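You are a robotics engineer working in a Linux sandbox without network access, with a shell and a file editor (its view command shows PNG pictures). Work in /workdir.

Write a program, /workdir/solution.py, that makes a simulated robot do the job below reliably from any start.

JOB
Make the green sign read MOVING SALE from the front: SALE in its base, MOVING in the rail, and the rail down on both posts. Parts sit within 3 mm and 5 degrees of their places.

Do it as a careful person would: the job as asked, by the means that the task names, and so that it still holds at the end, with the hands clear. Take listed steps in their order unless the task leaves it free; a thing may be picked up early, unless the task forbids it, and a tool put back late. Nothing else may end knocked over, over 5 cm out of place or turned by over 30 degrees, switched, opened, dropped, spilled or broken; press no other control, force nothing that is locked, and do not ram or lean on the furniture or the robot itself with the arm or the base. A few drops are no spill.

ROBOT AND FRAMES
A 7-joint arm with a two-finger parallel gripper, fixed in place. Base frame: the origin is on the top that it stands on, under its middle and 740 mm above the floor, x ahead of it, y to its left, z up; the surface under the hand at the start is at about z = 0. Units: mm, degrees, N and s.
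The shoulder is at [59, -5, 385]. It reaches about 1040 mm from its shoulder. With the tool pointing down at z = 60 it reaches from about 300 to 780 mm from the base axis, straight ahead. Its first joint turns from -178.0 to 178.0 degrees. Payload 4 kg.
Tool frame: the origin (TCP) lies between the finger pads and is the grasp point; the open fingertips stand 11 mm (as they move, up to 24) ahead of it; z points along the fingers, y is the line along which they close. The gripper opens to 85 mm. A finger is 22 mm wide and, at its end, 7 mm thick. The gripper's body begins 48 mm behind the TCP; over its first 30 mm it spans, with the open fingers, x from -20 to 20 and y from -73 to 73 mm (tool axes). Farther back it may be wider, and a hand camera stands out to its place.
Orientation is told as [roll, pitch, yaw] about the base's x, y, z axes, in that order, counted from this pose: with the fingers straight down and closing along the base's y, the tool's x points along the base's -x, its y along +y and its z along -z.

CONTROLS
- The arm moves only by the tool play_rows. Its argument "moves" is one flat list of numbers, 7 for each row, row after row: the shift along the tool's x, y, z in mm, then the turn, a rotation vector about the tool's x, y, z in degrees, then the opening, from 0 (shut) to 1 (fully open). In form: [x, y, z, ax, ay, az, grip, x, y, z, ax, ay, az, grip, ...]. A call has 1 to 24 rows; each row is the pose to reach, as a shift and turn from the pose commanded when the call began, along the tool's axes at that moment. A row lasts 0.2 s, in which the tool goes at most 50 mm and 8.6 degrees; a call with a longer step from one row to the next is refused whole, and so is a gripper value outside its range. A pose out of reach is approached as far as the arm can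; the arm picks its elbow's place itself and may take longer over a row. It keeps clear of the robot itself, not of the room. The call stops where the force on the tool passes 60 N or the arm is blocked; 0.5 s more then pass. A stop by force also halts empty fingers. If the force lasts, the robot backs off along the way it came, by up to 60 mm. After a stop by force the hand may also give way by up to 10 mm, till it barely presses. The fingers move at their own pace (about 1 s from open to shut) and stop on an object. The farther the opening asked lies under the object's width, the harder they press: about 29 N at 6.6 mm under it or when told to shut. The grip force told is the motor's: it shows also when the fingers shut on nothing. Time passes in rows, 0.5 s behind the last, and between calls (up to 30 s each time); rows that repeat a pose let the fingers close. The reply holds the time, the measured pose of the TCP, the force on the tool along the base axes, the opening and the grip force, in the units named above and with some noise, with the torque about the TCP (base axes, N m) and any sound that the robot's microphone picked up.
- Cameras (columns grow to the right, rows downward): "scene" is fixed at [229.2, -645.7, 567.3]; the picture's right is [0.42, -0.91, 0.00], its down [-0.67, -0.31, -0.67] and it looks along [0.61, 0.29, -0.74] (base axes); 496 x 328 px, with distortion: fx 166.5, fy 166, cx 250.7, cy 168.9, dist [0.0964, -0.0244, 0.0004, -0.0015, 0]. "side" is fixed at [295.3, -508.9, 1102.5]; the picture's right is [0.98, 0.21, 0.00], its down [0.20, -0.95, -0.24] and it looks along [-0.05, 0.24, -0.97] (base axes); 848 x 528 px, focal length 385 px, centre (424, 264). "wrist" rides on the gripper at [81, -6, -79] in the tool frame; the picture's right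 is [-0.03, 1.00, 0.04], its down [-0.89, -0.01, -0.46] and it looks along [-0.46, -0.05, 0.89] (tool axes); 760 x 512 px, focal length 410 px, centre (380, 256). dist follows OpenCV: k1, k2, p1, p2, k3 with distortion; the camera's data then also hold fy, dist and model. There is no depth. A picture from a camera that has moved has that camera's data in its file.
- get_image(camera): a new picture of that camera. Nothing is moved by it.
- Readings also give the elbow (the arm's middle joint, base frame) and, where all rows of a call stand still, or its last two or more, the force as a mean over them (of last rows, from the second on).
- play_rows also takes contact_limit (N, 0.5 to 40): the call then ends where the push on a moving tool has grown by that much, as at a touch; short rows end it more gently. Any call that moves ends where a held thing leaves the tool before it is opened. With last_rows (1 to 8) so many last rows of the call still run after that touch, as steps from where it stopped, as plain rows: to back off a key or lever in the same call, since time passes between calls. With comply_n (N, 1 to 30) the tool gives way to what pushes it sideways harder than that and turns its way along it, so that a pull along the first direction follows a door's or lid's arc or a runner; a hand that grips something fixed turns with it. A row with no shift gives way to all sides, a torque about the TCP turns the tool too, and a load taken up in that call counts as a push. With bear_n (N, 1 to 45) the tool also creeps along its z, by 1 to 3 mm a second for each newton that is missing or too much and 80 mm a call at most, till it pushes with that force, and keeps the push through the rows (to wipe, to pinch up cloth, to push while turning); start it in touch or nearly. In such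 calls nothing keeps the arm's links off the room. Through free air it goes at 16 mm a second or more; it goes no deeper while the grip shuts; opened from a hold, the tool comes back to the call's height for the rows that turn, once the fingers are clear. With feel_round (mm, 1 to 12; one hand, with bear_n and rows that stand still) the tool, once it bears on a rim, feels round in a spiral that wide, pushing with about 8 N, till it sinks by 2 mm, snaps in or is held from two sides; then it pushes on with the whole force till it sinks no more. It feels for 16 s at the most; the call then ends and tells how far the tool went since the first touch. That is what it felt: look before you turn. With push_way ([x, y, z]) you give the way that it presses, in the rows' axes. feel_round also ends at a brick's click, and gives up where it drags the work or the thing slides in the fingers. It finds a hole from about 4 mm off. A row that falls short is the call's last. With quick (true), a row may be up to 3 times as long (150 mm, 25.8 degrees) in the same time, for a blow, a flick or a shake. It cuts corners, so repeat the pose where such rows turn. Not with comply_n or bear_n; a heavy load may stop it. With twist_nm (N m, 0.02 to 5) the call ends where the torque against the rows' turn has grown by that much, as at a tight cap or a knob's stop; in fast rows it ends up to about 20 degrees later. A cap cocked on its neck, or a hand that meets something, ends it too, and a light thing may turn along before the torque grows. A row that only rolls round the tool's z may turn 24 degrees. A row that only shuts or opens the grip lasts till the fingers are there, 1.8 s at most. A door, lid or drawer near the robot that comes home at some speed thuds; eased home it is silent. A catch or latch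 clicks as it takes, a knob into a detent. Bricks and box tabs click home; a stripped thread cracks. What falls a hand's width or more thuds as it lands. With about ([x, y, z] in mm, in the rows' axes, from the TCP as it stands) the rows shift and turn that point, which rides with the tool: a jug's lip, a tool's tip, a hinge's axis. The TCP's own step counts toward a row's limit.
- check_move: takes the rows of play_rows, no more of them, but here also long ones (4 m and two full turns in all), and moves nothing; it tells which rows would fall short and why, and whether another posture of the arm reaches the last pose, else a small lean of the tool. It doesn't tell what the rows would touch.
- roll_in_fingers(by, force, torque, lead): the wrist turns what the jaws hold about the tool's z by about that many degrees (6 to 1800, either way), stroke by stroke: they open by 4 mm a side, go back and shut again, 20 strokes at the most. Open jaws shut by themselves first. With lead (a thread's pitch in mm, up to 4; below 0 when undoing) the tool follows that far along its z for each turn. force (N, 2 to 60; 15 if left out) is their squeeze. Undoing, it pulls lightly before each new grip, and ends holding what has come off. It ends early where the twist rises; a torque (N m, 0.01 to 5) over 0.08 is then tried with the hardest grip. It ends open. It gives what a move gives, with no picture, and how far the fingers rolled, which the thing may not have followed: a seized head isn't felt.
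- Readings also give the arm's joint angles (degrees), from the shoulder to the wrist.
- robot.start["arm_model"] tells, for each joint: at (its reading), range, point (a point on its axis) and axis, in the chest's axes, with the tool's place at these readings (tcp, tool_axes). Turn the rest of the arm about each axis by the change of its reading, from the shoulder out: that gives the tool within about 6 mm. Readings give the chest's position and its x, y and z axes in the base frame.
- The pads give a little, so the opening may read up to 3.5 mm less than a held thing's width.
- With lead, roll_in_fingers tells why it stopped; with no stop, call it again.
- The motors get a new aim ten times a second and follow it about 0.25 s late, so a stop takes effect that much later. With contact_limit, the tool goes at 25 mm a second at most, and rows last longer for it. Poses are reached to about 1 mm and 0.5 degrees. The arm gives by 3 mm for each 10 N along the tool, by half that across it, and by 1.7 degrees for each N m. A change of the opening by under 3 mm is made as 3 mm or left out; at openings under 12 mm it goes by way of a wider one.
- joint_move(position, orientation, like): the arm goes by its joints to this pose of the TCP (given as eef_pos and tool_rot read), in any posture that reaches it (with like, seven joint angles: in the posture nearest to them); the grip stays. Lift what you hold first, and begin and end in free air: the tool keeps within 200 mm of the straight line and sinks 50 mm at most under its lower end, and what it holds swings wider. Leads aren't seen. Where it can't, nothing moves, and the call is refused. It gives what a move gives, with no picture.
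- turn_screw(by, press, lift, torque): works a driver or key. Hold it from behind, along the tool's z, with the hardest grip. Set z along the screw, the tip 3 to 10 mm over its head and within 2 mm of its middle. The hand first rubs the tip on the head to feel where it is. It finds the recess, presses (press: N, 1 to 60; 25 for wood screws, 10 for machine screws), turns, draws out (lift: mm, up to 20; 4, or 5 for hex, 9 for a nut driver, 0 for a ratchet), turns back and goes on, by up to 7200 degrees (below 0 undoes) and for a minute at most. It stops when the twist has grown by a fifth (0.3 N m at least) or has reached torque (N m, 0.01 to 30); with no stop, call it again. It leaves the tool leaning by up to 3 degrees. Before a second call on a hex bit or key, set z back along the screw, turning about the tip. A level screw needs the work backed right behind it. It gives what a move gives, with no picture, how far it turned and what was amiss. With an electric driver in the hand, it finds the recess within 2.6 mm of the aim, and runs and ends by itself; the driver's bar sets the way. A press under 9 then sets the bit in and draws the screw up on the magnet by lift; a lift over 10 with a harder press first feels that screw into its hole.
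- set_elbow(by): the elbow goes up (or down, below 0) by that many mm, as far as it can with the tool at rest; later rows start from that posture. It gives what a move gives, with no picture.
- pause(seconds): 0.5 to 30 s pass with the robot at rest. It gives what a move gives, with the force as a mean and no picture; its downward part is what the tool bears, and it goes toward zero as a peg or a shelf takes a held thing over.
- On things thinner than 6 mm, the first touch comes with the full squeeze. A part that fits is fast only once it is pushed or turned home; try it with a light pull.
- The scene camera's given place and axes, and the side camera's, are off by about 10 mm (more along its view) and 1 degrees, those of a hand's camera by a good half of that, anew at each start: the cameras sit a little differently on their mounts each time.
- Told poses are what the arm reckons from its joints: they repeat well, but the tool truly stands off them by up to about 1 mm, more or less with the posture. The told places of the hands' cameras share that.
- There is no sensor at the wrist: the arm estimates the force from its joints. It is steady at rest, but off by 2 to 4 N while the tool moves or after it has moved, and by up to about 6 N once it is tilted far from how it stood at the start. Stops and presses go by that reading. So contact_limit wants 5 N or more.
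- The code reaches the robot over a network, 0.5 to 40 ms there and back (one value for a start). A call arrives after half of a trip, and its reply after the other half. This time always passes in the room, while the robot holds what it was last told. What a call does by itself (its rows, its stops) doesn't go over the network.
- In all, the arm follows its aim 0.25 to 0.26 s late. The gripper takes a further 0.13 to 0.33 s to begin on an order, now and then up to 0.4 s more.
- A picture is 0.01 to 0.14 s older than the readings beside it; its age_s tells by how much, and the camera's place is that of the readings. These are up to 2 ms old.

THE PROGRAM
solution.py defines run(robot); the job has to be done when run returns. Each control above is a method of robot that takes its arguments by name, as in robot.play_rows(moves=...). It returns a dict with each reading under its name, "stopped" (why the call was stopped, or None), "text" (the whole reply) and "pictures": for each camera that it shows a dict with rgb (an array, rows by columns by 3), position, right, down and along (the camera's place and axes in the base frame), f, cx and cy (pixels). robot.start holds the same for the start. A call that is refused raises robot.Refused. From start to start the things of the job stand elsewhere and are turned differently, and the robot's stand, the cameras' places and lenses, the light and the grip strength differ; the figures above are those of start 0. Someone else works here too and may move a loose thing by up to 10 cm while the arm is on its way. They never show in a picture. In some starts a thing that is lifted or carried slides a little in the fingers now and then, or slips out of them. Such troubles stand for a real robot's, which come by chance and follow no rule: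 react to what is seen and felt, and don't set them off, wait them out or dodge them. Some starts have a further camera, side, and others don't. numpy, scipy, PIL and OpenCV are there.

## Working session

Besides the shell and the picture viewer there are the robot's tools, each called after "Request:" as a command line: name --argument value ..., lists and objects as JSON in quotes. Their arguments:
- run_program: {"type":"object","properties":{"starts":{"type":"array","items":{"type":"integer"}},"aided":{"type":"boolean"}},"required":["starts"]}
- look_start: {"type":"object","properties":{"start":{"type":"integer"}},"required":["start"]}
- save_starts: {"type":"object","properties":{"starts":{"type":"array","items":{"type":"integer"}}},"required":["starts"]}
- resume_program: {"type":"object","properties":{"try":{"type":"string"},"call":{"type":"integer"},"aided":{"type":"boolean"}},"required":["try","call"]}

Start 0 reads:
time_s: 0.0
eef_pos: [493.4, -228.3, 357.6]
tool_rot: [0.0, 0.0, 0.0]
force: [0.0, 0.0, 0.0]
wrist_torque: [0.0, 0.0, 0.0]
finger_gap: 85.2
grip_force: 0.0
joint angles: [-9.6, 28.1, 29.4, 81.3, -13.9, 74.1, -140.1]
elbow: [257.0, -40.1, 753.9]
chest position: [0.0, 0.2, 384.8]
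chest axes: [[1.0, -0.0001, 0.0], [0.0001, 1.0, 0.0], [0.0, 0.0, 1.0]]
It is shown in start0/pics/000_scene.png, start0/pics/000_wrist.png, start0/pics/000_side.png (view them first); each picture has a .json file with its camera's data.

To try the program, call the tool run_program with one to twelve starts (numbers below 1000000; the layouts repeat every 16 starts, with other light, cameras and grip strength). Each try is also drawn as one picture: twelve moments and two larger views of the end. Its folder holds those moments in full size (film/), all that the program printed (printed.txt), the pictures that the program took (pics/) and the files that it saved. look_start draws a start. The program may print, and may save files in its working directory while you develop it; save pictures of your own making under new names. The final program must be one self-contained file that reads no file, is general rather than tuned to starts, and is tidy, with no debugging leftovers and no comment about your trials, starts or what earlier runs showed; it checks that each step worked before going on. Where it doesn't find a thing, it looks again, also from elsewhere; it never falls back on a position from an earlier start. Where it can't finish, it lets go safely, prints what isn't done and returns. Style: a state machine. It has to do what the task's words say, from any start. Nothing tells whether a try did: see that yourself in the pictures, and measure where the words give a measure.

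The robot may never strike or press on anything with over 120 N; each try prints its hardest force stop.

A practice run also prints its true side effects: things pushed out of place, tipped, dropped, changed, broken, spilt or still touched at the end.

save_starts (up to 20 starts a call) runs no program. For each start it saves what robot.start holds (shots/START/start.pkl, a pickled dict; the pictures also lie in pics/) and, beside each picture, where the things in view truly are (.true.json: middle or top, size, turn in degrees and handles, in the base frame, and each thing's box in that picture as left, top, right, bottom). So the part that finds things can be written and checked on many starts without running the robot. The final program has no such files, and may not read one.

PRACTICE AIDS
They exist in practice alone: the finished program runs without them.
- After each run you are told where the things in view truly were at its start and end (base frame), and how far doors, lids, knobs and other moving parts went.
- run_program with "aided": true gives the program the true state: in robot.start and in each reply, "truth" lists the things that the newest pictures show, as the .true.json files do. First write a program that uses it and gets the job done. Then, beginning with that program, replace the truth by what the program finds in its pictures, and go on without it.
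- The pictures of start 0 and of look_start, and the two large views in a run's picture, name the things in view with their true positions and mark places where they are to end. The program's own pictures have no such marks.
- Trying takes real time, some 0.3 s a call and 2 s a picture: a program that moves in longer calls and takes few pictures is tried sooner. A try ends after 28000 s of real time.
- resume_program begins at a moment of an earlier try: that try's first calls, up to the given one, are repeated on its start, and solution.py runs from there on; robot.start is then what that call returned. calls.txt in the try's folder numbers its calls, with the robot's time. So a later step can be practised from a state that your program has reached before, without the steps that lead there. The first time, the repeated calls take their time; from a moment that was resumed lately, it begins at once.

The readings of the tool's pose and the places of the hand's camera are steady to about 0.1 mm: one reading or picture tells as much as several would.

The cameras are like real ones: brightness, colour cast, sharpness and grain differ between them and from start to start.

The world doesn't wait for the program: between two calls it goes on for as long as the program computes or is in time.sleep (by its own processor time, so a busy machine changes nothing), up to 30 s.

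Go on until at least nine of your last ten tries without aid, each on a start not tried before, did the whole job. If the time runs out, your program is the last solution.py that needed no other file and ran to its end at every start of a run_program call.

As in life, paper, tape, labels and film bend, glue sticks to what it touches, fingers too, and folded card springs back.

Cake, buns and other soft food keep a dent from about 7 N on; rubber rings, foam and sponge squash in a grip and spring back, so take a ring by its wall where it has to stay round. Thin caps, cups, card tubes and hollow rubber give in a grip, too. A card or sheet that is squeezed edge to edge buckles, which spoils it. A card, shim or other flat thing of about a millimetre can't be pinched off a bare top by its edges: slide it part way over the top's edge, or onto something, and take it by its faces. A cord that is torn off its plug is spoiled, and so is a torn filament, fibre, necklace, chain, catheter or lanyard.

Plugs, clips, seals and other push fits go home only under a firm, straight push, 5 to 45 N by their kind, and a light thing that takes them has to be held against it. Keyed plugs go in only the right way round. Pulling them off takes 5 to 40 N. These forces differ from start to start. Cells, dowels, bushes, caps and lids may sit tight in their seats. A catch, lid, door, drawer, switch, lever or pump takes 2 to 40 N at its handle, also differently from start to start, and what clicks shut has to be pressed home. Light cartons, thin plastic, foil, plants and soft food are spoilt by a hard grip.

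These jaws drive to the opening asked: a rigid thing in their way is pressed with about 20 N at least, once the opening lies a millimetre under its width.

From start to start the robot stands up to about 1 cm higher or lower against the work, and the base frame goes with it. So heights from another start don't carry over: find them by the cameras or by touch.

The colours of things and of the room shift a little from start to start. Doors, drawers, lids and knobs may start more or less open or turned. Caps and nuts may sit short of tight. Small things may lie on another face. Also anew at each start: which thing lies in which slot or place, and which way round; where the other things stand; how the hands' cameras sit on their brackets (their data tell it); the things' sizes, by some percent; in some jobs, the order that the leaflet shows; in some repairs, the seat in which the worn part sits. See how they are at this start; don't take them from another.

View /workdir/start0/pics/000_scene.png

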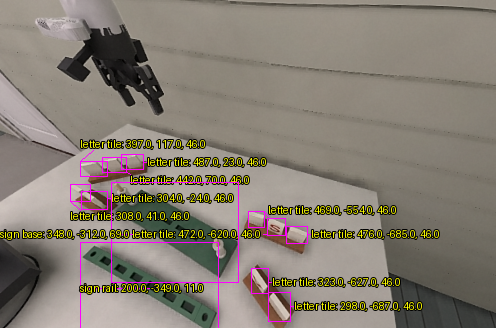

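View /workdir/start0/pics/000_wrist.png

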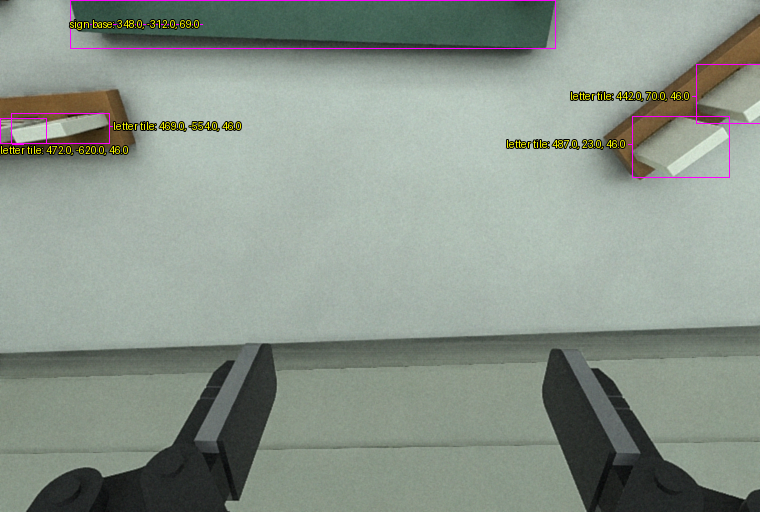

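View /workdir/start0/pics/000_side.png

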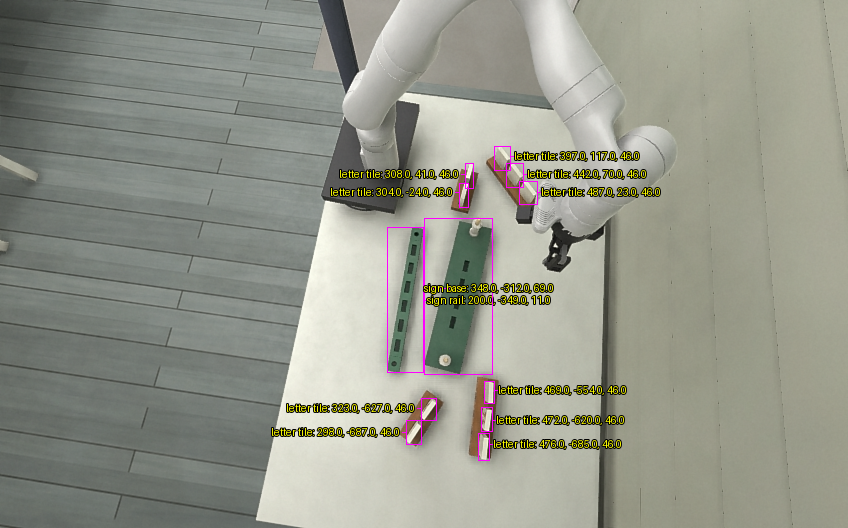

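```bash
cd /workdir; find . -type f | head -50; for f in start0/pics/*.json; do echo $f; cat $f; echo; done; nproc; free -g; python3 -V; pip list 2>/dev/null
```

```text
./start0/pics/000_scene.png
./start0/pics/000_wrist.json
./start0/pics/000_scene.json
./start0/pics/000_wrist.png
./start0/pics/000_side.json
./start0/pics/000_side.png
start0/pics/000_scene.json
{"position": [229.2, -645.7, 567.3], "right": [0.4243, -0.9055, 0.0], "down": [-0.6701, -0.314, -0.6726], "along": [0.6091, 0.2854, -0.74], "f": 166.5, "cx": 250.7, "cy": 168.9, "fy": 166.0, "dist": [0.0964, -0.0244, 0.0004, -0.0015, 0], "model": "radial", "age_s": 0.08}
start0/pics/000_side.json
{"position": [295.3, -508.9, 1102.5], "right": [0.9786, 0.2059, 0.0], "down": [0.1997, -0.9488, -0.2447], "along": [-0.0504, 0.2394, -0.9696], "f": 384.6, "cx": 424.0, "cy": 264.0, "age_s": 0.098}
start0/pics/000_wrist.json
{"position": [410.5, -235.2, 436.5], "right": [0.0278, 0.9989, -0.036], "down": [0.8903, -0.0084, 0.4555], "along": [0.4547, -0.0447, -0.8895], "f": 409.6, "cx": 380.0, "cy": 256.0, "age_s": 0.073}
2
               total        used        free      shared  buff/cache   available
Mem:               3           0           3           0           0           3
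Swap:              0           0           0
Python 3.13.15
```

Request:
save_starts --starts '[0,1,2,3,4,5,6,7,8,9,10,11,12,13,14,15,16,17,18,19]'

```text
shots/0: start.pkl, pics/000_scene.true.json, pics/000_wrist.true.json, pics/000_side.true.json
shots/1: start.pkl, pics/000_scene.true.json, pics/000_wrist.true.json, pics/000_side.true.json
shots/2: start.pkl, pics/000_scene.true.json, pics/000_wrist.true.json, pics/000_side.true.json
shots/3: start.pkl, pics/000_scene.true.json, pics/000_wrist.true.json, pics/000_side.true.json
shots/4: start.pkl, pics/000_scene.true.json, pics/000_wrist.true.json, pics/000_side.true.json
shots/5: start.pkl, pics/000_scene.true.json, pics/000_wrist.true.json, pics/000_side.true.json
shots/6: start.pkl, pics/000_scene.true.json, pics/000_wrist.true.json, pics/000_side.true.json
shots/7: start.pkl, pics/000_scene.true.json, pics/000_wrist.true.json, pics/000_side.true.json
shots/8: start.pkl, pics/000_scene.true.json, pics/000_wrist.true.json, pics/000_side.true.json
shots/9: start.pkl, pics/000_scene.true.json, pics/000_wrist.true.json, pics/000_side.true.json
shots/10: start.pkl, pics/000_scene.true.json, pics/000_wrist.true.json, pics/000_side.true.json
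shots/11: start.pkl, pics/000_scene.true.json, pics/000_wrist.true.json, pics/000_side.true.json
shots/12: start.pkl, pics/000_scene.true.json, pics/000_wrist.true.json, pics/000_side.true.json
shots/13: start.pkl, pics/000_scene.true.json, pics/000_wrist.true.json, pics/000_side.true.json
shots/14: start.pkl, pics/000_scene.true.json, pics/000_wrist.true.json, pics/000_side.true.json
shots/15: start.pkl, pics/000_scene.true.json, pics/000_wrist.true.json, pics/000_side.true.json
shots/16: start.pkl, pics/000_scene.true.json, pics/000_wrist.true.json, pics/000_side.true.json
shots/17: start.pkl, pics/000_scene.true.json, pics/000_wrist.true.json, pics/000_side.true.json
shots/18: start.pkl, pics/000_scene.true.json, pics/000_wrist.true.json, pics/000_side.true.json
shots/19: start.pkl, pics/000_scene.true.json, pics/000_wrist.true.json, pics/000_side.true.json
```

Request:
look_start --start 1

```text
time_s: 0.0
eef_pos: [499.1, -214.5, 350.3]
tool_rot: [0.0, 0.0, 0.0]
force: [0.0, 0.0, 0.0]
wrist_torque: [0.0, 0.0, 0.0]
finger_gap: 85.0
grip_force: 0.0
joint angles: [-6.3, 28.7, 31.8, 82.5, -15.3, 73.2, -140.6]
elbow: [263.0, -29.1, 752.1]
chest position: [0.1, 0.0, 384.7]
chest axes: [[1.0, 0.0004, 0.0], [-0.0004, 1.0, 0.0], [0.0, 0.0, 1.0]]
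pictures: runs/002_start1/pics/000_scene.png, runs/002_start1/pics/000_wrist.png, runs/002_start1/pics/000_side.png
```

```bash
cd /workdir; ls shots/0 shots/0/pics; cat shots/0/pics/000_side.true.json; echo; python3 -c "
import pickle
d=pickle.load(open('shots/0/start.pkl','rb'))
for k,v in d.items():
    if k=='pictures':
        for c,p in v.items(): print(c,{a:(b if a!='rgb' else b.shape) for a,b in p.items()})
    else: print(k,v)
import cv2,scipy,numpy; print(cv2.__version__,scipy.__version__,numpy.__version__)
"; python3 -c "import matplotlib"; python3 -c "import torch"; python3 -c "import mujoco"; fc-list | head
```

```text
shots/0:
pics
start.pkl

shots/0/pics:
000_scene.json
000_scene.png
000_scene.true.json
000_side.json
000_side.png
000_side.true.json
000_wrist.json
000_wrist.png
000_wrist.true.json
{"time_s": 0.0, "things": [{"name": "sign rail", "centre": [200.0, -349.0, 11.0], "size": [416.0, 34.0, 22.0], "yaw": -87.0, "tilt": 0, "foot_top_z": [0.0, 22.0], "box": [387, 227, 423, 372]}, {"name": "letter tile", "centre": [472.0, -620.0, 46.0], "size": [50.0, 12.0, 73.0], "yaw": -89.0, "tilt": 0, "foot_top_z": [10.0, 83.0], "box": [481, 407, 492, 431]}, {"name": "letter tile", "centre": [442.0, 70.0, 46.0], "size": [50.0, 12.0, 73.0], "yaw": 134.0, "tilt": 0, "foot_top_z": [10.0, 83.0], "box": [506, 163, 523, 187]}, {"name": "letter tile", "centre": [308.0, 41.0, 46.0], "size": [50.0, 12.0, 73.0], "yaw": 87.0, "tilt": 0, "foot_top_z": [10.0, 83.0], "box": [465, 163, 473, 188]}, {"name": "letter tile", "centre": [298.0, -687.0, 46.0], "size": [50.0, 12.0, 73.0], "yaw": 67.0, "tilt": 0, "foot_top_z": [10.0, 83.0], "box": [406, 420, 421, 444]}, {"name": "letter tile", "centre": [487.0, 23.0, 46.0], "size": [50.0, 12.0, 73.0], "yaw": 134.0, "tilt": 0, "foot_top_z":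 [10.0, 83.0], "box": [519, 181, 537, 204]}, {"name": "letter tile", "centre": [304.0, -24.0, 46.0], "size": [50.0, 12.0, 73.0], "yaw": 87.0, "tilt": 0, "foot_top_z": [10.0, 83.0], "box": [459, 183, 468, 207]}, {"name": "letter tile", "centre": [323.0, -627.0, 46.0], "size": [50.0, 12.0, 73.0], "yaw": -116.0, "tilt": 0, "foot_top_z": [10.0, 83.0], "box": [421, 398, 436, 420]}, {"name": "letter tile", "centre": [476.0, -685.0, 46.0], "size": [50.0, 12.0, 73.0], "yaw": 93.0, "tilt": 0, "foot_top_z": [10.0, 83.0], "box": [478, 433, 489, 460]}, {"name": "letter tile", "centre": [469.0, -554.0, 46.0], "size": [50.0, 12.0, 73.0], "yaw": 97.0, "tilt": 0, "foot_top_z": [10.0, 83.0], "box": [484, 381, 494, 403]}, {"name": "letter tile", "centre": [397.0, 117.0, 46.0], "size": [50.0, 12.0, 73.0], "yaw": 134.0, "tilt": 0, "foot_top_z": [10.0, 83.0], "box": [494, 146, 510, 170]}, {"name": "sign base", "centre": [348.0, -312.0, 69.0], "size": [426.0, 99.0, 138.0], "yaw": -92.0, "tilt": 0, "foot_top_z": [0.0, 138.0], "box": [424, 218, 492, 374]}]}
stopped None
text time_s: 0.0
eef_pos: [493.4, -228.3, 357.6]
tool_rot: [0.0, 0.0, 0.0]
force: [0.0, 0.0, 0.0]
wrist_torque: [0.0, 0.0, 0.0]
finger_gap: 85.2
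grip_force: 0.0
joint angles: [-9.6, 28.1, 29.4, 81.3, -13.9, 74.1, -140.1]
elbow: [257.0, -40.1, 753.9]
chest position: [0.0, 0.2, 384.8]
chest axes: [[1.0, -0.0001, 0.0], [0.0001, 1.0, 0.0], [0.0, 0.0, 1.0]]
time_s 0.0
eef_pos [493.4, -228.3, 357.6]
tool_rot [0.0, 0.0, 0.0]
force [0.0, 0.0, 0.0]
wrist_torque [0.0, 0.0, 0.0]
finger_gap 85.2
grip_force 0.0
joint angles [-9.6, 28.1, 29.4, 81.3, -13.9, 74.1, -140.1]
elbow [257.0, -40.1, 753.9]
chest position [0.0, 0.2, 384.8]
chest axes [[1.0, -0.0001, 0.0], [0.0001, 1.0, 0.0], [0.0, 0.0, 1.0]]
scene {'position': array([ 229.2, -645.7,  567.3]), 'right': array([ 0.4243, -0.9055,  0.    ]), 'down': array([-0.6701, -0.314 , -0.6726]), 'along': array([ 0.6091,  0.2854, -0.74  ]), 'f': 166.5, 'cx': 250.7, 'cy': 168.9, 'fy': 166.0, 'dist': array([ 0.0964, -0.0244,  0.0004, -0.0015,  0.    ]), 'model': 'radial', 'age_s': 0.08, 'rgb': (328, 496, 3)}
wrist {'position': array([ 410.5, -235.2,  436.5]), 'right': array([ 0.0278,  0.9989, -0.036 ]), 'down': array([ 0.8903, -0.0084,  0.4555]), 'along': array([ 0.4547, -0.0447, -0.8895]), 'f': 409.6, 'cx': 380.0, 'cy': 256.0, 'age_s': 0.073, 'rgb': (512, 760, 3)}
side {'position': array([ 295.3, -508.9, 1102.5]), 'right': array([0.9786, 0.2059, 0.    ]), 'down': array([ 0.1997, -0.9488, -0.2447]), 'along': array([-0.0504,  0.2394, -0.9696]), 'f': 384.6, 'cx': 424.0, 'cy': 264.0, 'age_s': 0.098, 'rgb': (528, 848, 3)}
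arm_model {'at': [-9.57, 28.11, 29.39, 81.34, -13.92, 74.13, -140.13], 'range': [[-175.0, 175.0], [-126.0, 126.0], [-175.0, 175.0], [2.0, 145.0], [-175.0, 175.0], [-117.0, 117.0], [-175.0, 175.0]], 'point': [[60.0, 0.0, -128.3], [59.1, -5.3, 0.0], [155.8, -28.1, 185.6], [257.2, -39.5, 369.7], [414.7, -163.0, 311.3], [493.1, -228.2, 282.4], [493.3, -228.1, 114.9]], 'axis': [[0.0, 0.0, 1.0], [0.1663, 0.9861, 0.0], [-0.4646, 0.0784, -0.882], [0.5718, 0.7871, -0.2313], [-0.7384, 0.6166, 0.2731], [0.641, 0.7675, 0.0001], [-0.0004, 0.0002, 1.0]], 'slides': [False, False, False, False, False, False, False], 'tcp': [493.3, -228.2, -27.1], 'tool_axes': [[-1.0, 0.0, -0.0004], [0.0, 1.0, -0.0002], [0.0004, -0.0002, -1.0]]}
4.12.0 1.16.1 2.3.5Traceback (most recent call last):
  File "<string>", line 1, in <module>
    import matplotlib
ModuleNotFoundError: No module named 'matplotlib'
Traceback (most recent call last):
  File "<string>", line 1, in <module>
    import torch
ModuleNotFoundError: No module named 'torch'
bash: fc-list: command not found
```

View /workdir/runs/002_start1/pics/000_side.png

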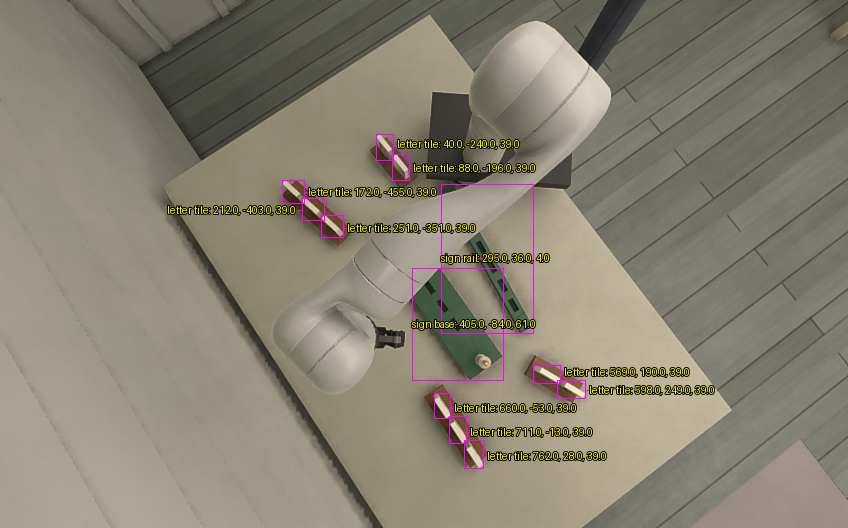

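```bash
cd /workdir; cat > lay.py <<'E'
import json,pickle,numpy as np,cv2
for s in range(20):
    d=pickle.load(open(f'shots/{s}/start.pkl','rb'))
    th={}
    for c in ['side','scene','wrist']:
        for t in json.load(open(f'shots/{s}/pics/000_{c}.true.json'))['things']:
            th[(t['name'],tuple(t['centre']))]=t
    print('START',s,d['eef_pos'],d['tool_rot'],list(d['pictures']),d['joint angles'], d['pictures']['wrist']['f'],d['pictures']['wrist']['rgb'].shape, d['pictures']['scene']['position'],d['pictures']['scene']['f'],d['pictures']['scene']['rgb'].shape)
    for t in th.values():
        if t['name']!='letter tile': print('   ',t['name'],t['centre'],t['size'],t['yaw'],t['foot_top_z'])
    tl=[t for t in th.values() if t['name']=='letter tile']
    print('   ',len(tl),tl[0]['size'],tl[0]['foot_top_z'],[(int(t['centre'][0]),int(t['centre'][1]),int(t['yaw'])) for t in tl], set(t['tilt'] for t in tl))
E
python3 lay.py
python3 - <<'E'
import cv2,numpy as np
for c,n in (('scene',4),('side',3)):
    ims=[cv2.imread(f'/workdir/shots/{s}/pics/000_{c}.png') for s in range(16 if c=='scene' else 12)]
    ims=[cv2.resize(i,(496,328) if c=='scene' else (636,396)) for i in ims]
    cv2.imwrite(f'/workdir/m_{c}.png',np.vstack([np.hstack(ims[i:i+n]) for i in range(0,len(ims),n)]))
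E
```

```text
START 0 [493.4, -228.3, 357.6] [0.0, 0.0, 0.0] ['scene', 'wrist', 'side'] [-9.6, 28.1, 29.4, 81.3, -13.9, 74.1, -140.1] 409.6 (512, 760, 3) [ 229.2 -645.7  567.3] 166.5 (328, 496, 3)
    sign rail [200.0, -349.0, 11.0] [416.0, 34.0, 22.0] -87.0 [0.0, 22.0]
    sign base [348.0, -312.0, 69.0] [426.0, 99.0, 138.0] -92.0 [0.0, 138.0]
    10 [50.0, 12.0, 73.0] [10.0, 83.0] [(472, -620, -89), (442, 70, 134), (308, 41, 87), (298, -687, 67), (487, 23, 134), (304, -24, 87), (323, -627, -116), (476, -685, 93), (469, -554, 97), (397, 117, 134)] {0}
START 1 [499.1, -214.5, 350.3] [0.0, 0.0, 0.0] ['scene', 'wrist', 'side'] [-6.3, 28.7, 31.8, 82.5, -15.3, 73.2, -140.6] 384.1 (512, 760, 3) [398.2 491.3 719.1] 204.6 (328, 496, 3)
    sign rail [295.0, 36.0, 4.0] [414.0, 34.0, 22.0] -148.0 [-7.0, 15.0]
    sign base [405.0, -84.0, 61.0] [424.0, 99.0, 137.0] -141.0 [-7.0, 130.0]
    10 [49.0, 12.0, 73.0] [3.0, 76.0] [(212, -403, 53), (711, -13, 38), (598, 249, 64), (40, -240, 42), (660, -53, 38), (569, 190, 64), (88, -196, -137), (172, -455, -128), (251, -351, 52), (762, 28, 38)] {0}
START 2 [514.1, -175.4, 347.9] [0.0, 0.0, -0.1] ['scene', 'wrist', 'side'] [3.9, 30.1, 40.9, 83.3, -20.0, 74.0, -141.5] 447.5 (512, 760, 3) [ 58.3 641.9 717.6] 195.2 (328, 496, 3)
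    sign rail [344.0, 116.0, 2.0] [392.0, 32.0, 21.0] -141.0 [-8.0, 12.0]
    sign base [473.0, 31.0, 56.0] [401.0, 93.0, 130.0] -130.0 [-8.0, 121.0]
    tile rack [310.0, -322.0, 2.0] [185.0, 52.0, 21.0] -144.0 [-8.0, 12.0]
    tile rack [256.0, -221.0, 2.0] [123.0, 52.0, 21.0] -139.0 [-8.0, 12.0]
    10 [47.0, 11.0, 69.0] [1.0, 70.0] [(310, -322, 41), (733, 105, 38), (561, 374, 26), (233, -241, 41), (684, 67, 38), (506, 347, 26), (279, -200, 41), (260, -358, 38), (359, -285, 36), (781, 143, 38)] {0}
START 3 [401.4, -365.9, 288.3] [0.0, 0.0, 0.0] ['scene', 'wrist', 'side'] [-44.5, 31.7, 4.2, 85.8, -2.5, 62.6, -130.7] 408.7 (512, 760, 3) [221.4 487.1 567.7] 245.7 (328, 496, 3)
    sign rail [298.0, 8.0, 9.0] [399.0, 32.0, 21.0] -141.0 [-1.0, 20.0]
    tile rack [197.0, -362.0, 9.0] [188.0, 53.0, 21.0] -171.0 [-1.0, 20.0]
    sign base [363.0, -100.0, 65.0] [409.0, 95.0, 132.0] -132.0 [-1.0, 131.0]
    tile rack [92.0, -248.0, 9.0] [126.0, 53.0, 21.0] -179.0 [-1.0, 20.0]
    10 [48.0, 11.0, 70.0] [8.0, 79.0] [(197, -362, 9), (651, -9, 43), (622, 198, 38), (61, -248, 1), (605, -52, 43), (572, 159, 41), (124, -247, 1), (135, -372, 9), (259, -352, 5), (697, 33, 43)] {0}
START 4 [480.4, 227.3, 292.8] [0.0, 0.0, 0.0] ['scene', 'wrist', 'side'] [10.5, 31.8, -27.9, 89.3, 16.1, 62.9, 137.8] 393.2 (512, 760, 3) [ 223.3 -488.5  563.1] 228.9 (328, 496, 3)
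    sign rail [326.0, -59.0, 6.0] [404.0, 33.0, 21.0] -45.0 [-5.0, 16.0]
    tile rack [323.0, 312.0, 6.0] [190.0, 54.0, 21.0] -33.0 [-5.0, 16.0]
    sign base [408.0, 46.0, 62.0] [413.0, 96.0, 134.0] -45.0 [-5.0, 129.0]
    tile rack [175.0, 250.0, 6.0] [127.0, 54.0, 21.0] 0.0 [-5.0, 16.0]
    10 [48.0, 12.0, 71.0] [5.0, 76.0] [(769, -141, 155), (323, 312, 147), (143, 250, 180), (573, -267, 119), (377, 278, 147), (207, 249, 180), (543, -211, 119), (829, -163, 159), (710, -119, 159), (270, 346, 147)] {0}
START 5 [327.9, 309.4, 299.7] [0.1, 0.0, 0.0] ['scene', 'wrist', 'side'] [43.5, 20.4, -7.3, 102.5, 3.0, 57.1, 128.1] 412.1 (512, 760, 3) [ 52.7 494.6 721.2] 244.9 (328, 496, 3)
    sign rail [380.0, 240.0, 8.0] [414.0, 34.0, 22.0] 60.0 [-3.0, 18.0]
    sign base [461.0, 37.0, 65.0] [424.0, 99.0, 137.0] -129.0 [-3.0, 134.0]
    tile rack [630.0, 355.0, 8.0] [130.0, 55.0, 22.0] -90.0 [-3.0, 18.0]
    10 [49.0, 12.0, 73.0] [7.0, 80.0] [(313, -268, 71), (731, 278, 86), (630, 387, 90), (221, -188, 48), (726, 213, 86), (629, 322, 90), (264, -140, -136), (292, -329, 71), (335, -206, -109), (735, 343, 86)] {0}
START 6 [339.9, -424.6, 295.1] [-0.1, -0.1, 0.0] ['scene', 'wrist', 'side'] [-54.5, 32.2, 3.6, 83.5, -2.2, 64.3, -121.4] 391.1 (512, 760, 3) [223.  489.2 722.8] 246.5 (328, 496, 3)
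    sign rail [301.0, 48.0, 5.0] [419.0, 34.0, 22.0] -136.0 [-6.0, 16.0]
    tile rack [184.0, -402.0, 5.0] [198.0, 56.0, 22.0] -177.0 [-6.0, 16.0]
    tile rack [105.0, -221.0, 5.0] [132.0, 56.0, 22.0] -104.0 [-6.0, 16.0]
    10 [50.0, 12.0, 74.0] [4.0, 78.0] [(184, -402, 3), (702, 42, 23), (614, 254, 41), (98, -253, 76), (641, 16, 23), (564, 211, 41), (113, -189, 76), (119, -405, 3), (250, -399, 4), (763, 67, 23)] {0}
START 7 [397.7, 366.0, 321.5] [0.0, 0.0, 0.0] ['scene', 'wrist', 'side'] [42.3, 29.9, -7.7, 82.7, 4.1, 67.7, 129.4] 446.0 (512, 760, 3) [218.8 636.8 569.5] 156.8 (328, 496, 3)
    sign rail [324.0, 163.0, 9.0] [418.0, 34.0, 22.0] -136.0 [-2.0, 20.0]
    tile rack [551.0, 386.0, 9.0] [131.0, 56.0, 22.0] -102.0 [-2.0, 20.0]
    sign base [441.0, 75.0, 67.0] [428.0, 100.0, 138.0] -129.0 [-2.0, 136.0]
    tile rack [708.0, 300.0, 9.0] [197.0, 56.0, 22.0] -137.0 [-2.0, 20.0]
    10 [50.0, 12.0, 74.0] [8.0, 81.0] [(428, -189, 57), (708, 300, 43), (558, 418, 78), (232, -208, 56), (660, 255, 43), (544, 354, 78), (269, -154, 53), (393, -244, 57), (464, -134, 57), (755, 345, 43)] {0}
START 8 [494.6, 252.4, 281.0] [0.0, -0.1, 0.0] ['scene', 'wrist', 'side'] [13.6, 35.5, -27.3, 85.2, 17.3, 63.4, 135.7] 395.6 (512, 760, 3) [ 54.6 640.5 723.5] 218.4 (328, 496, 3)
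    sign rail [383.0, 175.0, 8.0] [405.0, 33.0, 21.0] -130.0 [-3.0, 18.0]
    sign base [453.0, 67.0, 64.0] [414.0, 96.0, 134.0] -134.0 [-3.0, 131.0]
    tile rack [616.0, 395.0, 8.0] [127.0, 54.0, 21.0] -145.0 [-3.0, 18.0]
    tile rack [704.0, 292.0, 8.0] [191.0, 54.0, 21.0] -146.0 [-3.0, 18.0]
    10 [48.0, 12.0, 71.0] [7.0, 78.0] [(400, -203, 65), (704, 292, 34), (642, 413, 35), (209, -190, 48), (652, 256, 34), (590, 377, 35), (252, -142, 45), (373, -261, 67), (427, -146, 69), (757, 328, 34)] {0}
START 9 [512.6, 238.0, 252.5] [0.0, 0.0, 0.0] ['scene', 'wrist', 'side'] [10.4, 39.1, -29.2, 85.5, 20.6, 60.8, 135.7] 425.9 (512, 760, 3) [ 213.  -635.2  558.6] 228.3 (328, 496, 3)
    sign rail [306.0, 99.0, 7.0] [401.0, 32.0, 21.0] 52.0 [-4.0, 17.0]
    tile rack [557.0, 181.0, 7.0] [126.0, 53.0, 21.0] -130.0 [-4.0, 17.0]
    tile rack [599.0, 84.0, 7.0] [189.0, 53.0, 21.0] -127.0 [-4.0, 17.0]
    10 [48.0, 11.0, 71.0] [6.0, 77.0] [(114, -426, 47), (599, 84, 53), (577, 205, 50), (-3, -258, 47), (561, 34, 53), (537, 157, 50), (40, -212, 47), (71, -473, 47), (157, -380, 47), (638, 134, 49)] {0}
START 10 [538.3, 75.1, 247.2] [0.0, 0.0, 0.0] ['scene', 'wrist', 'side'] [-22.1, 44.5, -53.8, 91.3, 38.9, 64.5, 138.8] 433.8 (512, 760, 3) [  55.8 -487.3  564.1] 199.6 (328, 496, 3)
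    sign rail [337.0, -131.0, 4.0] [401.0, 32.0, 21.0] -31.0 [-7.0, 14.0]
    sign base [474.0, 30.0, 59.0] [410.0, 95.0, 133.0] -38.0 [-7.0, 126.0]
    tile rack [819.0, -109.0, 4.0] [189.0, 53.0, 21.0] -49.0 [-7.0, 14.0]
    tile rack [617.0, -275.0, 4.0] [126.0, 53.0, 21.0] -58.0 [-7.0, 14.0]
    tile rack [191.0, 195.0, 4.0] [126.0, 53.0, 21.0] -37.0 [-7.0, 14.0]
    10 [48.0, 11.0, 71.0] [3.0, 73.0] [(819, -109, 131), (291, 382, 135), (166, 214, 143), (634, -301, 122), (336, 338, 135), (216, 176, 147), (600, -248, 122), (860, -156, -52), (777, -62, 133), (247, 426, -44)] {0}
START 11 [107.9, 475.9, 324.3] [0.0, 0.0, 0.0] ['scene', 'wrist', 'side'] [79.4, 27.2, -7.2, 86.6, 3.6, 66.4, 92.8] 368.5 (512, 760, 3) [400.6 496.3 722.5] 205.8 (328, 496, 3)
    sign rail [89.0, 339.0, 9.0] [418.0, 34.0, 22.0] -91.0 [-2.0, 20.0]
    sign base [313.0, 302.0, 68.0] [428.0, 100.0, 138.0] -91.0 [-2.0, 137.0]
    tile rack [278.0, 679.0, 9.0] [131.0, 56.0, 22.0] -64.0 [-2.0, 20.0]
    10 [50.0, 12.0, 74.0] [8.0, 82.0] [(434, -66, 75), (475, 604, 77), (264, 709, 120), (322, -53, 83), (460, 540, 77), (292, 650, 116), (331, 13, -101), (417, -129, 75), (452, -3, 75), (490, 668, 77)] {0}
START 12 [543.7, 9.5, 290.4] [0.1, -0.1, 0.0] ['scene', 'wrist', 'side'] [-31.6, 42.2, -57.7, 87.9, 36.9, 70.5, 148.1] 357.4 (512, 760, 3) [ 226.2 -639.3  559.9] 211.6 (328, 496, 3)
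    sign rail [376.0, -98.0, 3.0] [393.0, 32.0, 21.0] -48.0 [-7.0, 13.0]
    sign base [485.0, 9.0, 58.0] [403.0, 94.0, 130.0] -42.0 [-7.0, 123.0]
    tile rack [666.0, -293.0, 3.0] [124.0, 52.0, 21.0] -20.0 [-7.0, 13.0]
    tile rack [807.0, -212.0, 3.0] [185.0, 52.0, 21.0] -50.0 [-7.0, 13.0]
    10 [47.0, 11.0, 69.0] [2.0, 71.0] [(807, -212, 130), (339, 303, 131), (196, 258, 146), (695, -303, 160), (380, 256, 131), (247, 224, 146), (637, -282, 160), (847, -259, 130), (767, -165, 130), (299, 349, 131)] {0}
START 13 [450.6, 303.9, 353.4] [0.0, 0.0, 0.0] ['scene', 'wrist', 'side'] [31.6, 28.1, -10.0, 79.6, 4.9, 72.6, 138.1] 435.7 (512, 760, 3) [ 59.5 496.8 563.2] 196.7 (328, 496, 3)
    sign rail [184.0, 200.0, 7.0] [416.0, 34.0, 22.0] -92.0 [-4.0, 18.0]
    sign base [317.0, 254.0, 65.0] [426.0, 99.0, 138.0] -93.0 [-4.0, 134.0]
    tile rack [464.0, 572.0, 7.0] [196.0, 55.0, 22.0] -78.0 [-4.0, 18.0]
    10 [50.0, 12.0, 73.0] [6.0, 79.0] [(393, -108, 84), (464, 572, 102), (218, 638, 72), (262, -123, 68), (478, 508, 102), (197, 576, 72), (289, -64, 65), (386, -173, 84), (401, -43, 84), (450, 636, -81)] {0}
START 14 [502.2, -59.6, 298.9] [0.0, 0.0, -0.1] ['scene', 'wrist', 'side'] [27.0, 31.4, 53.3, 97.1, -27.4, 65.5, -146.1] 395.9 (512, 760, 3) [ 52.5 492.2 714.6] 221.2 (328, 496, 3)
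    sign rail [211.0, 211.0, 2.0] [388.0, 31.0, 20.0] -96.0 [-8.0, 12.0]
    sign base [323.0, 114.0, 56.0] [397.0, 92.0, 128.0] -102.0 [-8.0, 120.0]
    tile rack [389.0, -296.0, 2.0] [183.0, 52.0, 20.0] -104.0 [-8.0, 12.0]
    tile rack [220.0, -218.0, 2.0] [122.0, 52.0, 20.0] -130.0 [-8.0, 12.0]
    10 [46.0, 11.0, 68.0] [1.0, 70.0] [(389, -296, 76), (402, 471, 109), (310, 447, -104), (201, -241, -129), (424, 414, 111), (292, 389, 73), (240, -194, 49), (374, -355, 76), (404, -236, 76), (380, 528, 111)] {0}
START 15 [421.9, 312.3, 249.5] [0.0, 0.0, -0.1] ['scene', 'wrist', 'side'] [35.6, 32.4, -7.8, 93.4, 5.1, 54.6, 134.9] 400.3 (512, 760, 3) [ 57.7 644.2 562.5] 255.6 (328, 496, 3)
    sign rail [204.0, 288.0, 8.0] [404.0, 33.0, 21.0] -87.0 [-3.0, 18.0]
    sign base [350.0, 250.0, 64.0] [413.0, 96.0, 134.0] -96.0 [-3.0, 131.0]
    tile rack [409.0, 588.0, 8.0] [190.0, 54.0, 21.0] -120.0 [-3.0, 18.0]
    tile rack [261.0, 579.0, 8.0] [127.0, 54.0, 21.0] -68.0 [-3.0, 18.0]
    10 [48.0, 12.0, 71.0] [7.0, 78.0] [(470, -101, 79), (409, 588, 60), (249, 609, 116), (283, -126, 89), (378, 533, 60), (273, 550, 112), (284, -63, 89), (458, -163, 79), (482, -38, 79), (441, 643, 60)] {0}
START 16 [459.2, 21.7, 354.4] [0.1, 0.0, 0.1] ['scene', 'wrist', 'side'] [-44.7, 35.9, -77.6, 96.8, 35.9, 77.2, 140.8] 380.8 (512, 760, 3) [ 47.2 637.2 571.1] 215.4 (328, 496, 3)
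    sign rail [200.0, -349.0, 11.0] [416.0, 34.0, 22.0] -87.0 [0.0, 22.0]
    tile rack [442.0, 70.0, 11.0] [196.0, 55.0, 22.0] -46.0 [0.0, 22.0]
    tile rack [306.0, 9.0, 11.0] [131.0, 55.0, 22.0] -93.0 [0.0, 22.0]
    10 [50.0, 12.0, 73.0] [10.0, 83.0] [(472, -620, -89), (442, 70, 134), (308, 41, 87), (298, -687, 67), (487, 23, 134), (304, -24, 87), (323, -627, -116), (476, -685, 93), (469, -554, 97), (397, 117, 134)] {0}
START 17 [425.4, -309.6, 277.3] [0.0, 0.0, 0.1] ['scene', 'wrist', 'side'] [-34.7, 29.9, 8.8, 91.4, -5.1, 59.1, -135.0] 363.9 (512, 760, 3) [402.3 639.9 720.2] 196.3 (328, 496, 3)
    sign rail [295.0, 36.0, 4.0] [414.0, 34.0, 22.0] -148.0 [-7.0, 15.0]
    sign base [405.0, -84.0, 61.0] [424.0, 99.0, 137.0] -141.0 [-7.0, 130.0]
    tile rack [212.0, -403.0, 4.0] [195.0, 55.0, 22.0] -127.0 [-7.0, 15.0]
    10 [49.0, 12.0, 73.0] [3.0, 76.0] [(212, -403, 53), (711, -13, 38), (598, 249, 64), (40, -240, 42), (660, -53, 38), (569, 190, 64), (88, -196, -137), (172, -455, -128), (251, -351, 52), (762, 28, 38)] {0}
START 18 [451.0, 189.6, 271.7] [0.0, -0.1, 0.0] ['scene', 'wrist', 'side'] [3.1, 29.4, -33.1, 99.8, 18.8, 56.3, 136.7] 449.3 (512, 760, 3) [228.2 495.3 715.5] 237.8 (328, 496, 3)
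    sign rail [344.0, 116.0, 2.0] [392.0, 32.0, 21.0] -141.0 [-8.0, 12.0]
    sign base [473.0, 31.0, 56.0] [401.0, 93.0, 130.0] -130.0 [-8.0, 121.0]
    tile rack [533.0, 360.0, 2.0] [123.0, 52.0, 21.0] -154.0 [-8.0, 12.0]
    tile rack [733.0, 105.0, 2.0] [185.0, 52.0, 21.0] -142.0 [-8.0, 12.0]
    10 [47.0, 11.0, 69.0] [1.0, 70.0] [(310, -321, 41), (733, 105, 38), (561, 374, 26), (233, -241, 41), (684, 67, 38), (505, 347, 26), (279, -200, 41), (260, -358, 38), (359, -285, 36), (781, 143, 38)] {0}
START 19 [502.2, 5.3, 315.4] [0.0, -0.1, -0.1] ['scene', 'wrist', 'side'] [-40.6, 42.5, -72.4, 93.5, 41.7, 75.5, 141.3] 406.0 (512, 760, 3) [407.8 638.8 729. ] 217.0 (328, 496, 3)
    sign rail [298.0, 8.0, 9.0] [399.0, 32.0, 21.0] -141.0 [-1.0, 20.0]
    tile rack [651.0, -9.0, 9.0] [188.0, 53.0, 21.0] -137.0 [-1.0, 20.0]
    sign base [363.0, -100.0, 65.0] [409.0, 95.0, 132.0] -132.0 [-1.0, 131.0]
    tile rack [597.0, 179.0, 9.0] [126.0, 53.0, 21.0] -142.0 [-1.0, 20.0]
    10 [48.0, 11.0, 70.0] [8.0, 79.0] [(197, -362, 9), (651, -9, 43), (622, 198, 38), (61, -248, 1), (605, -52, 43), (572, 159, 41), (124, -247, 1), (135, -372, 9), (259, -352, 5), (697, 33, 43)] {0}
```

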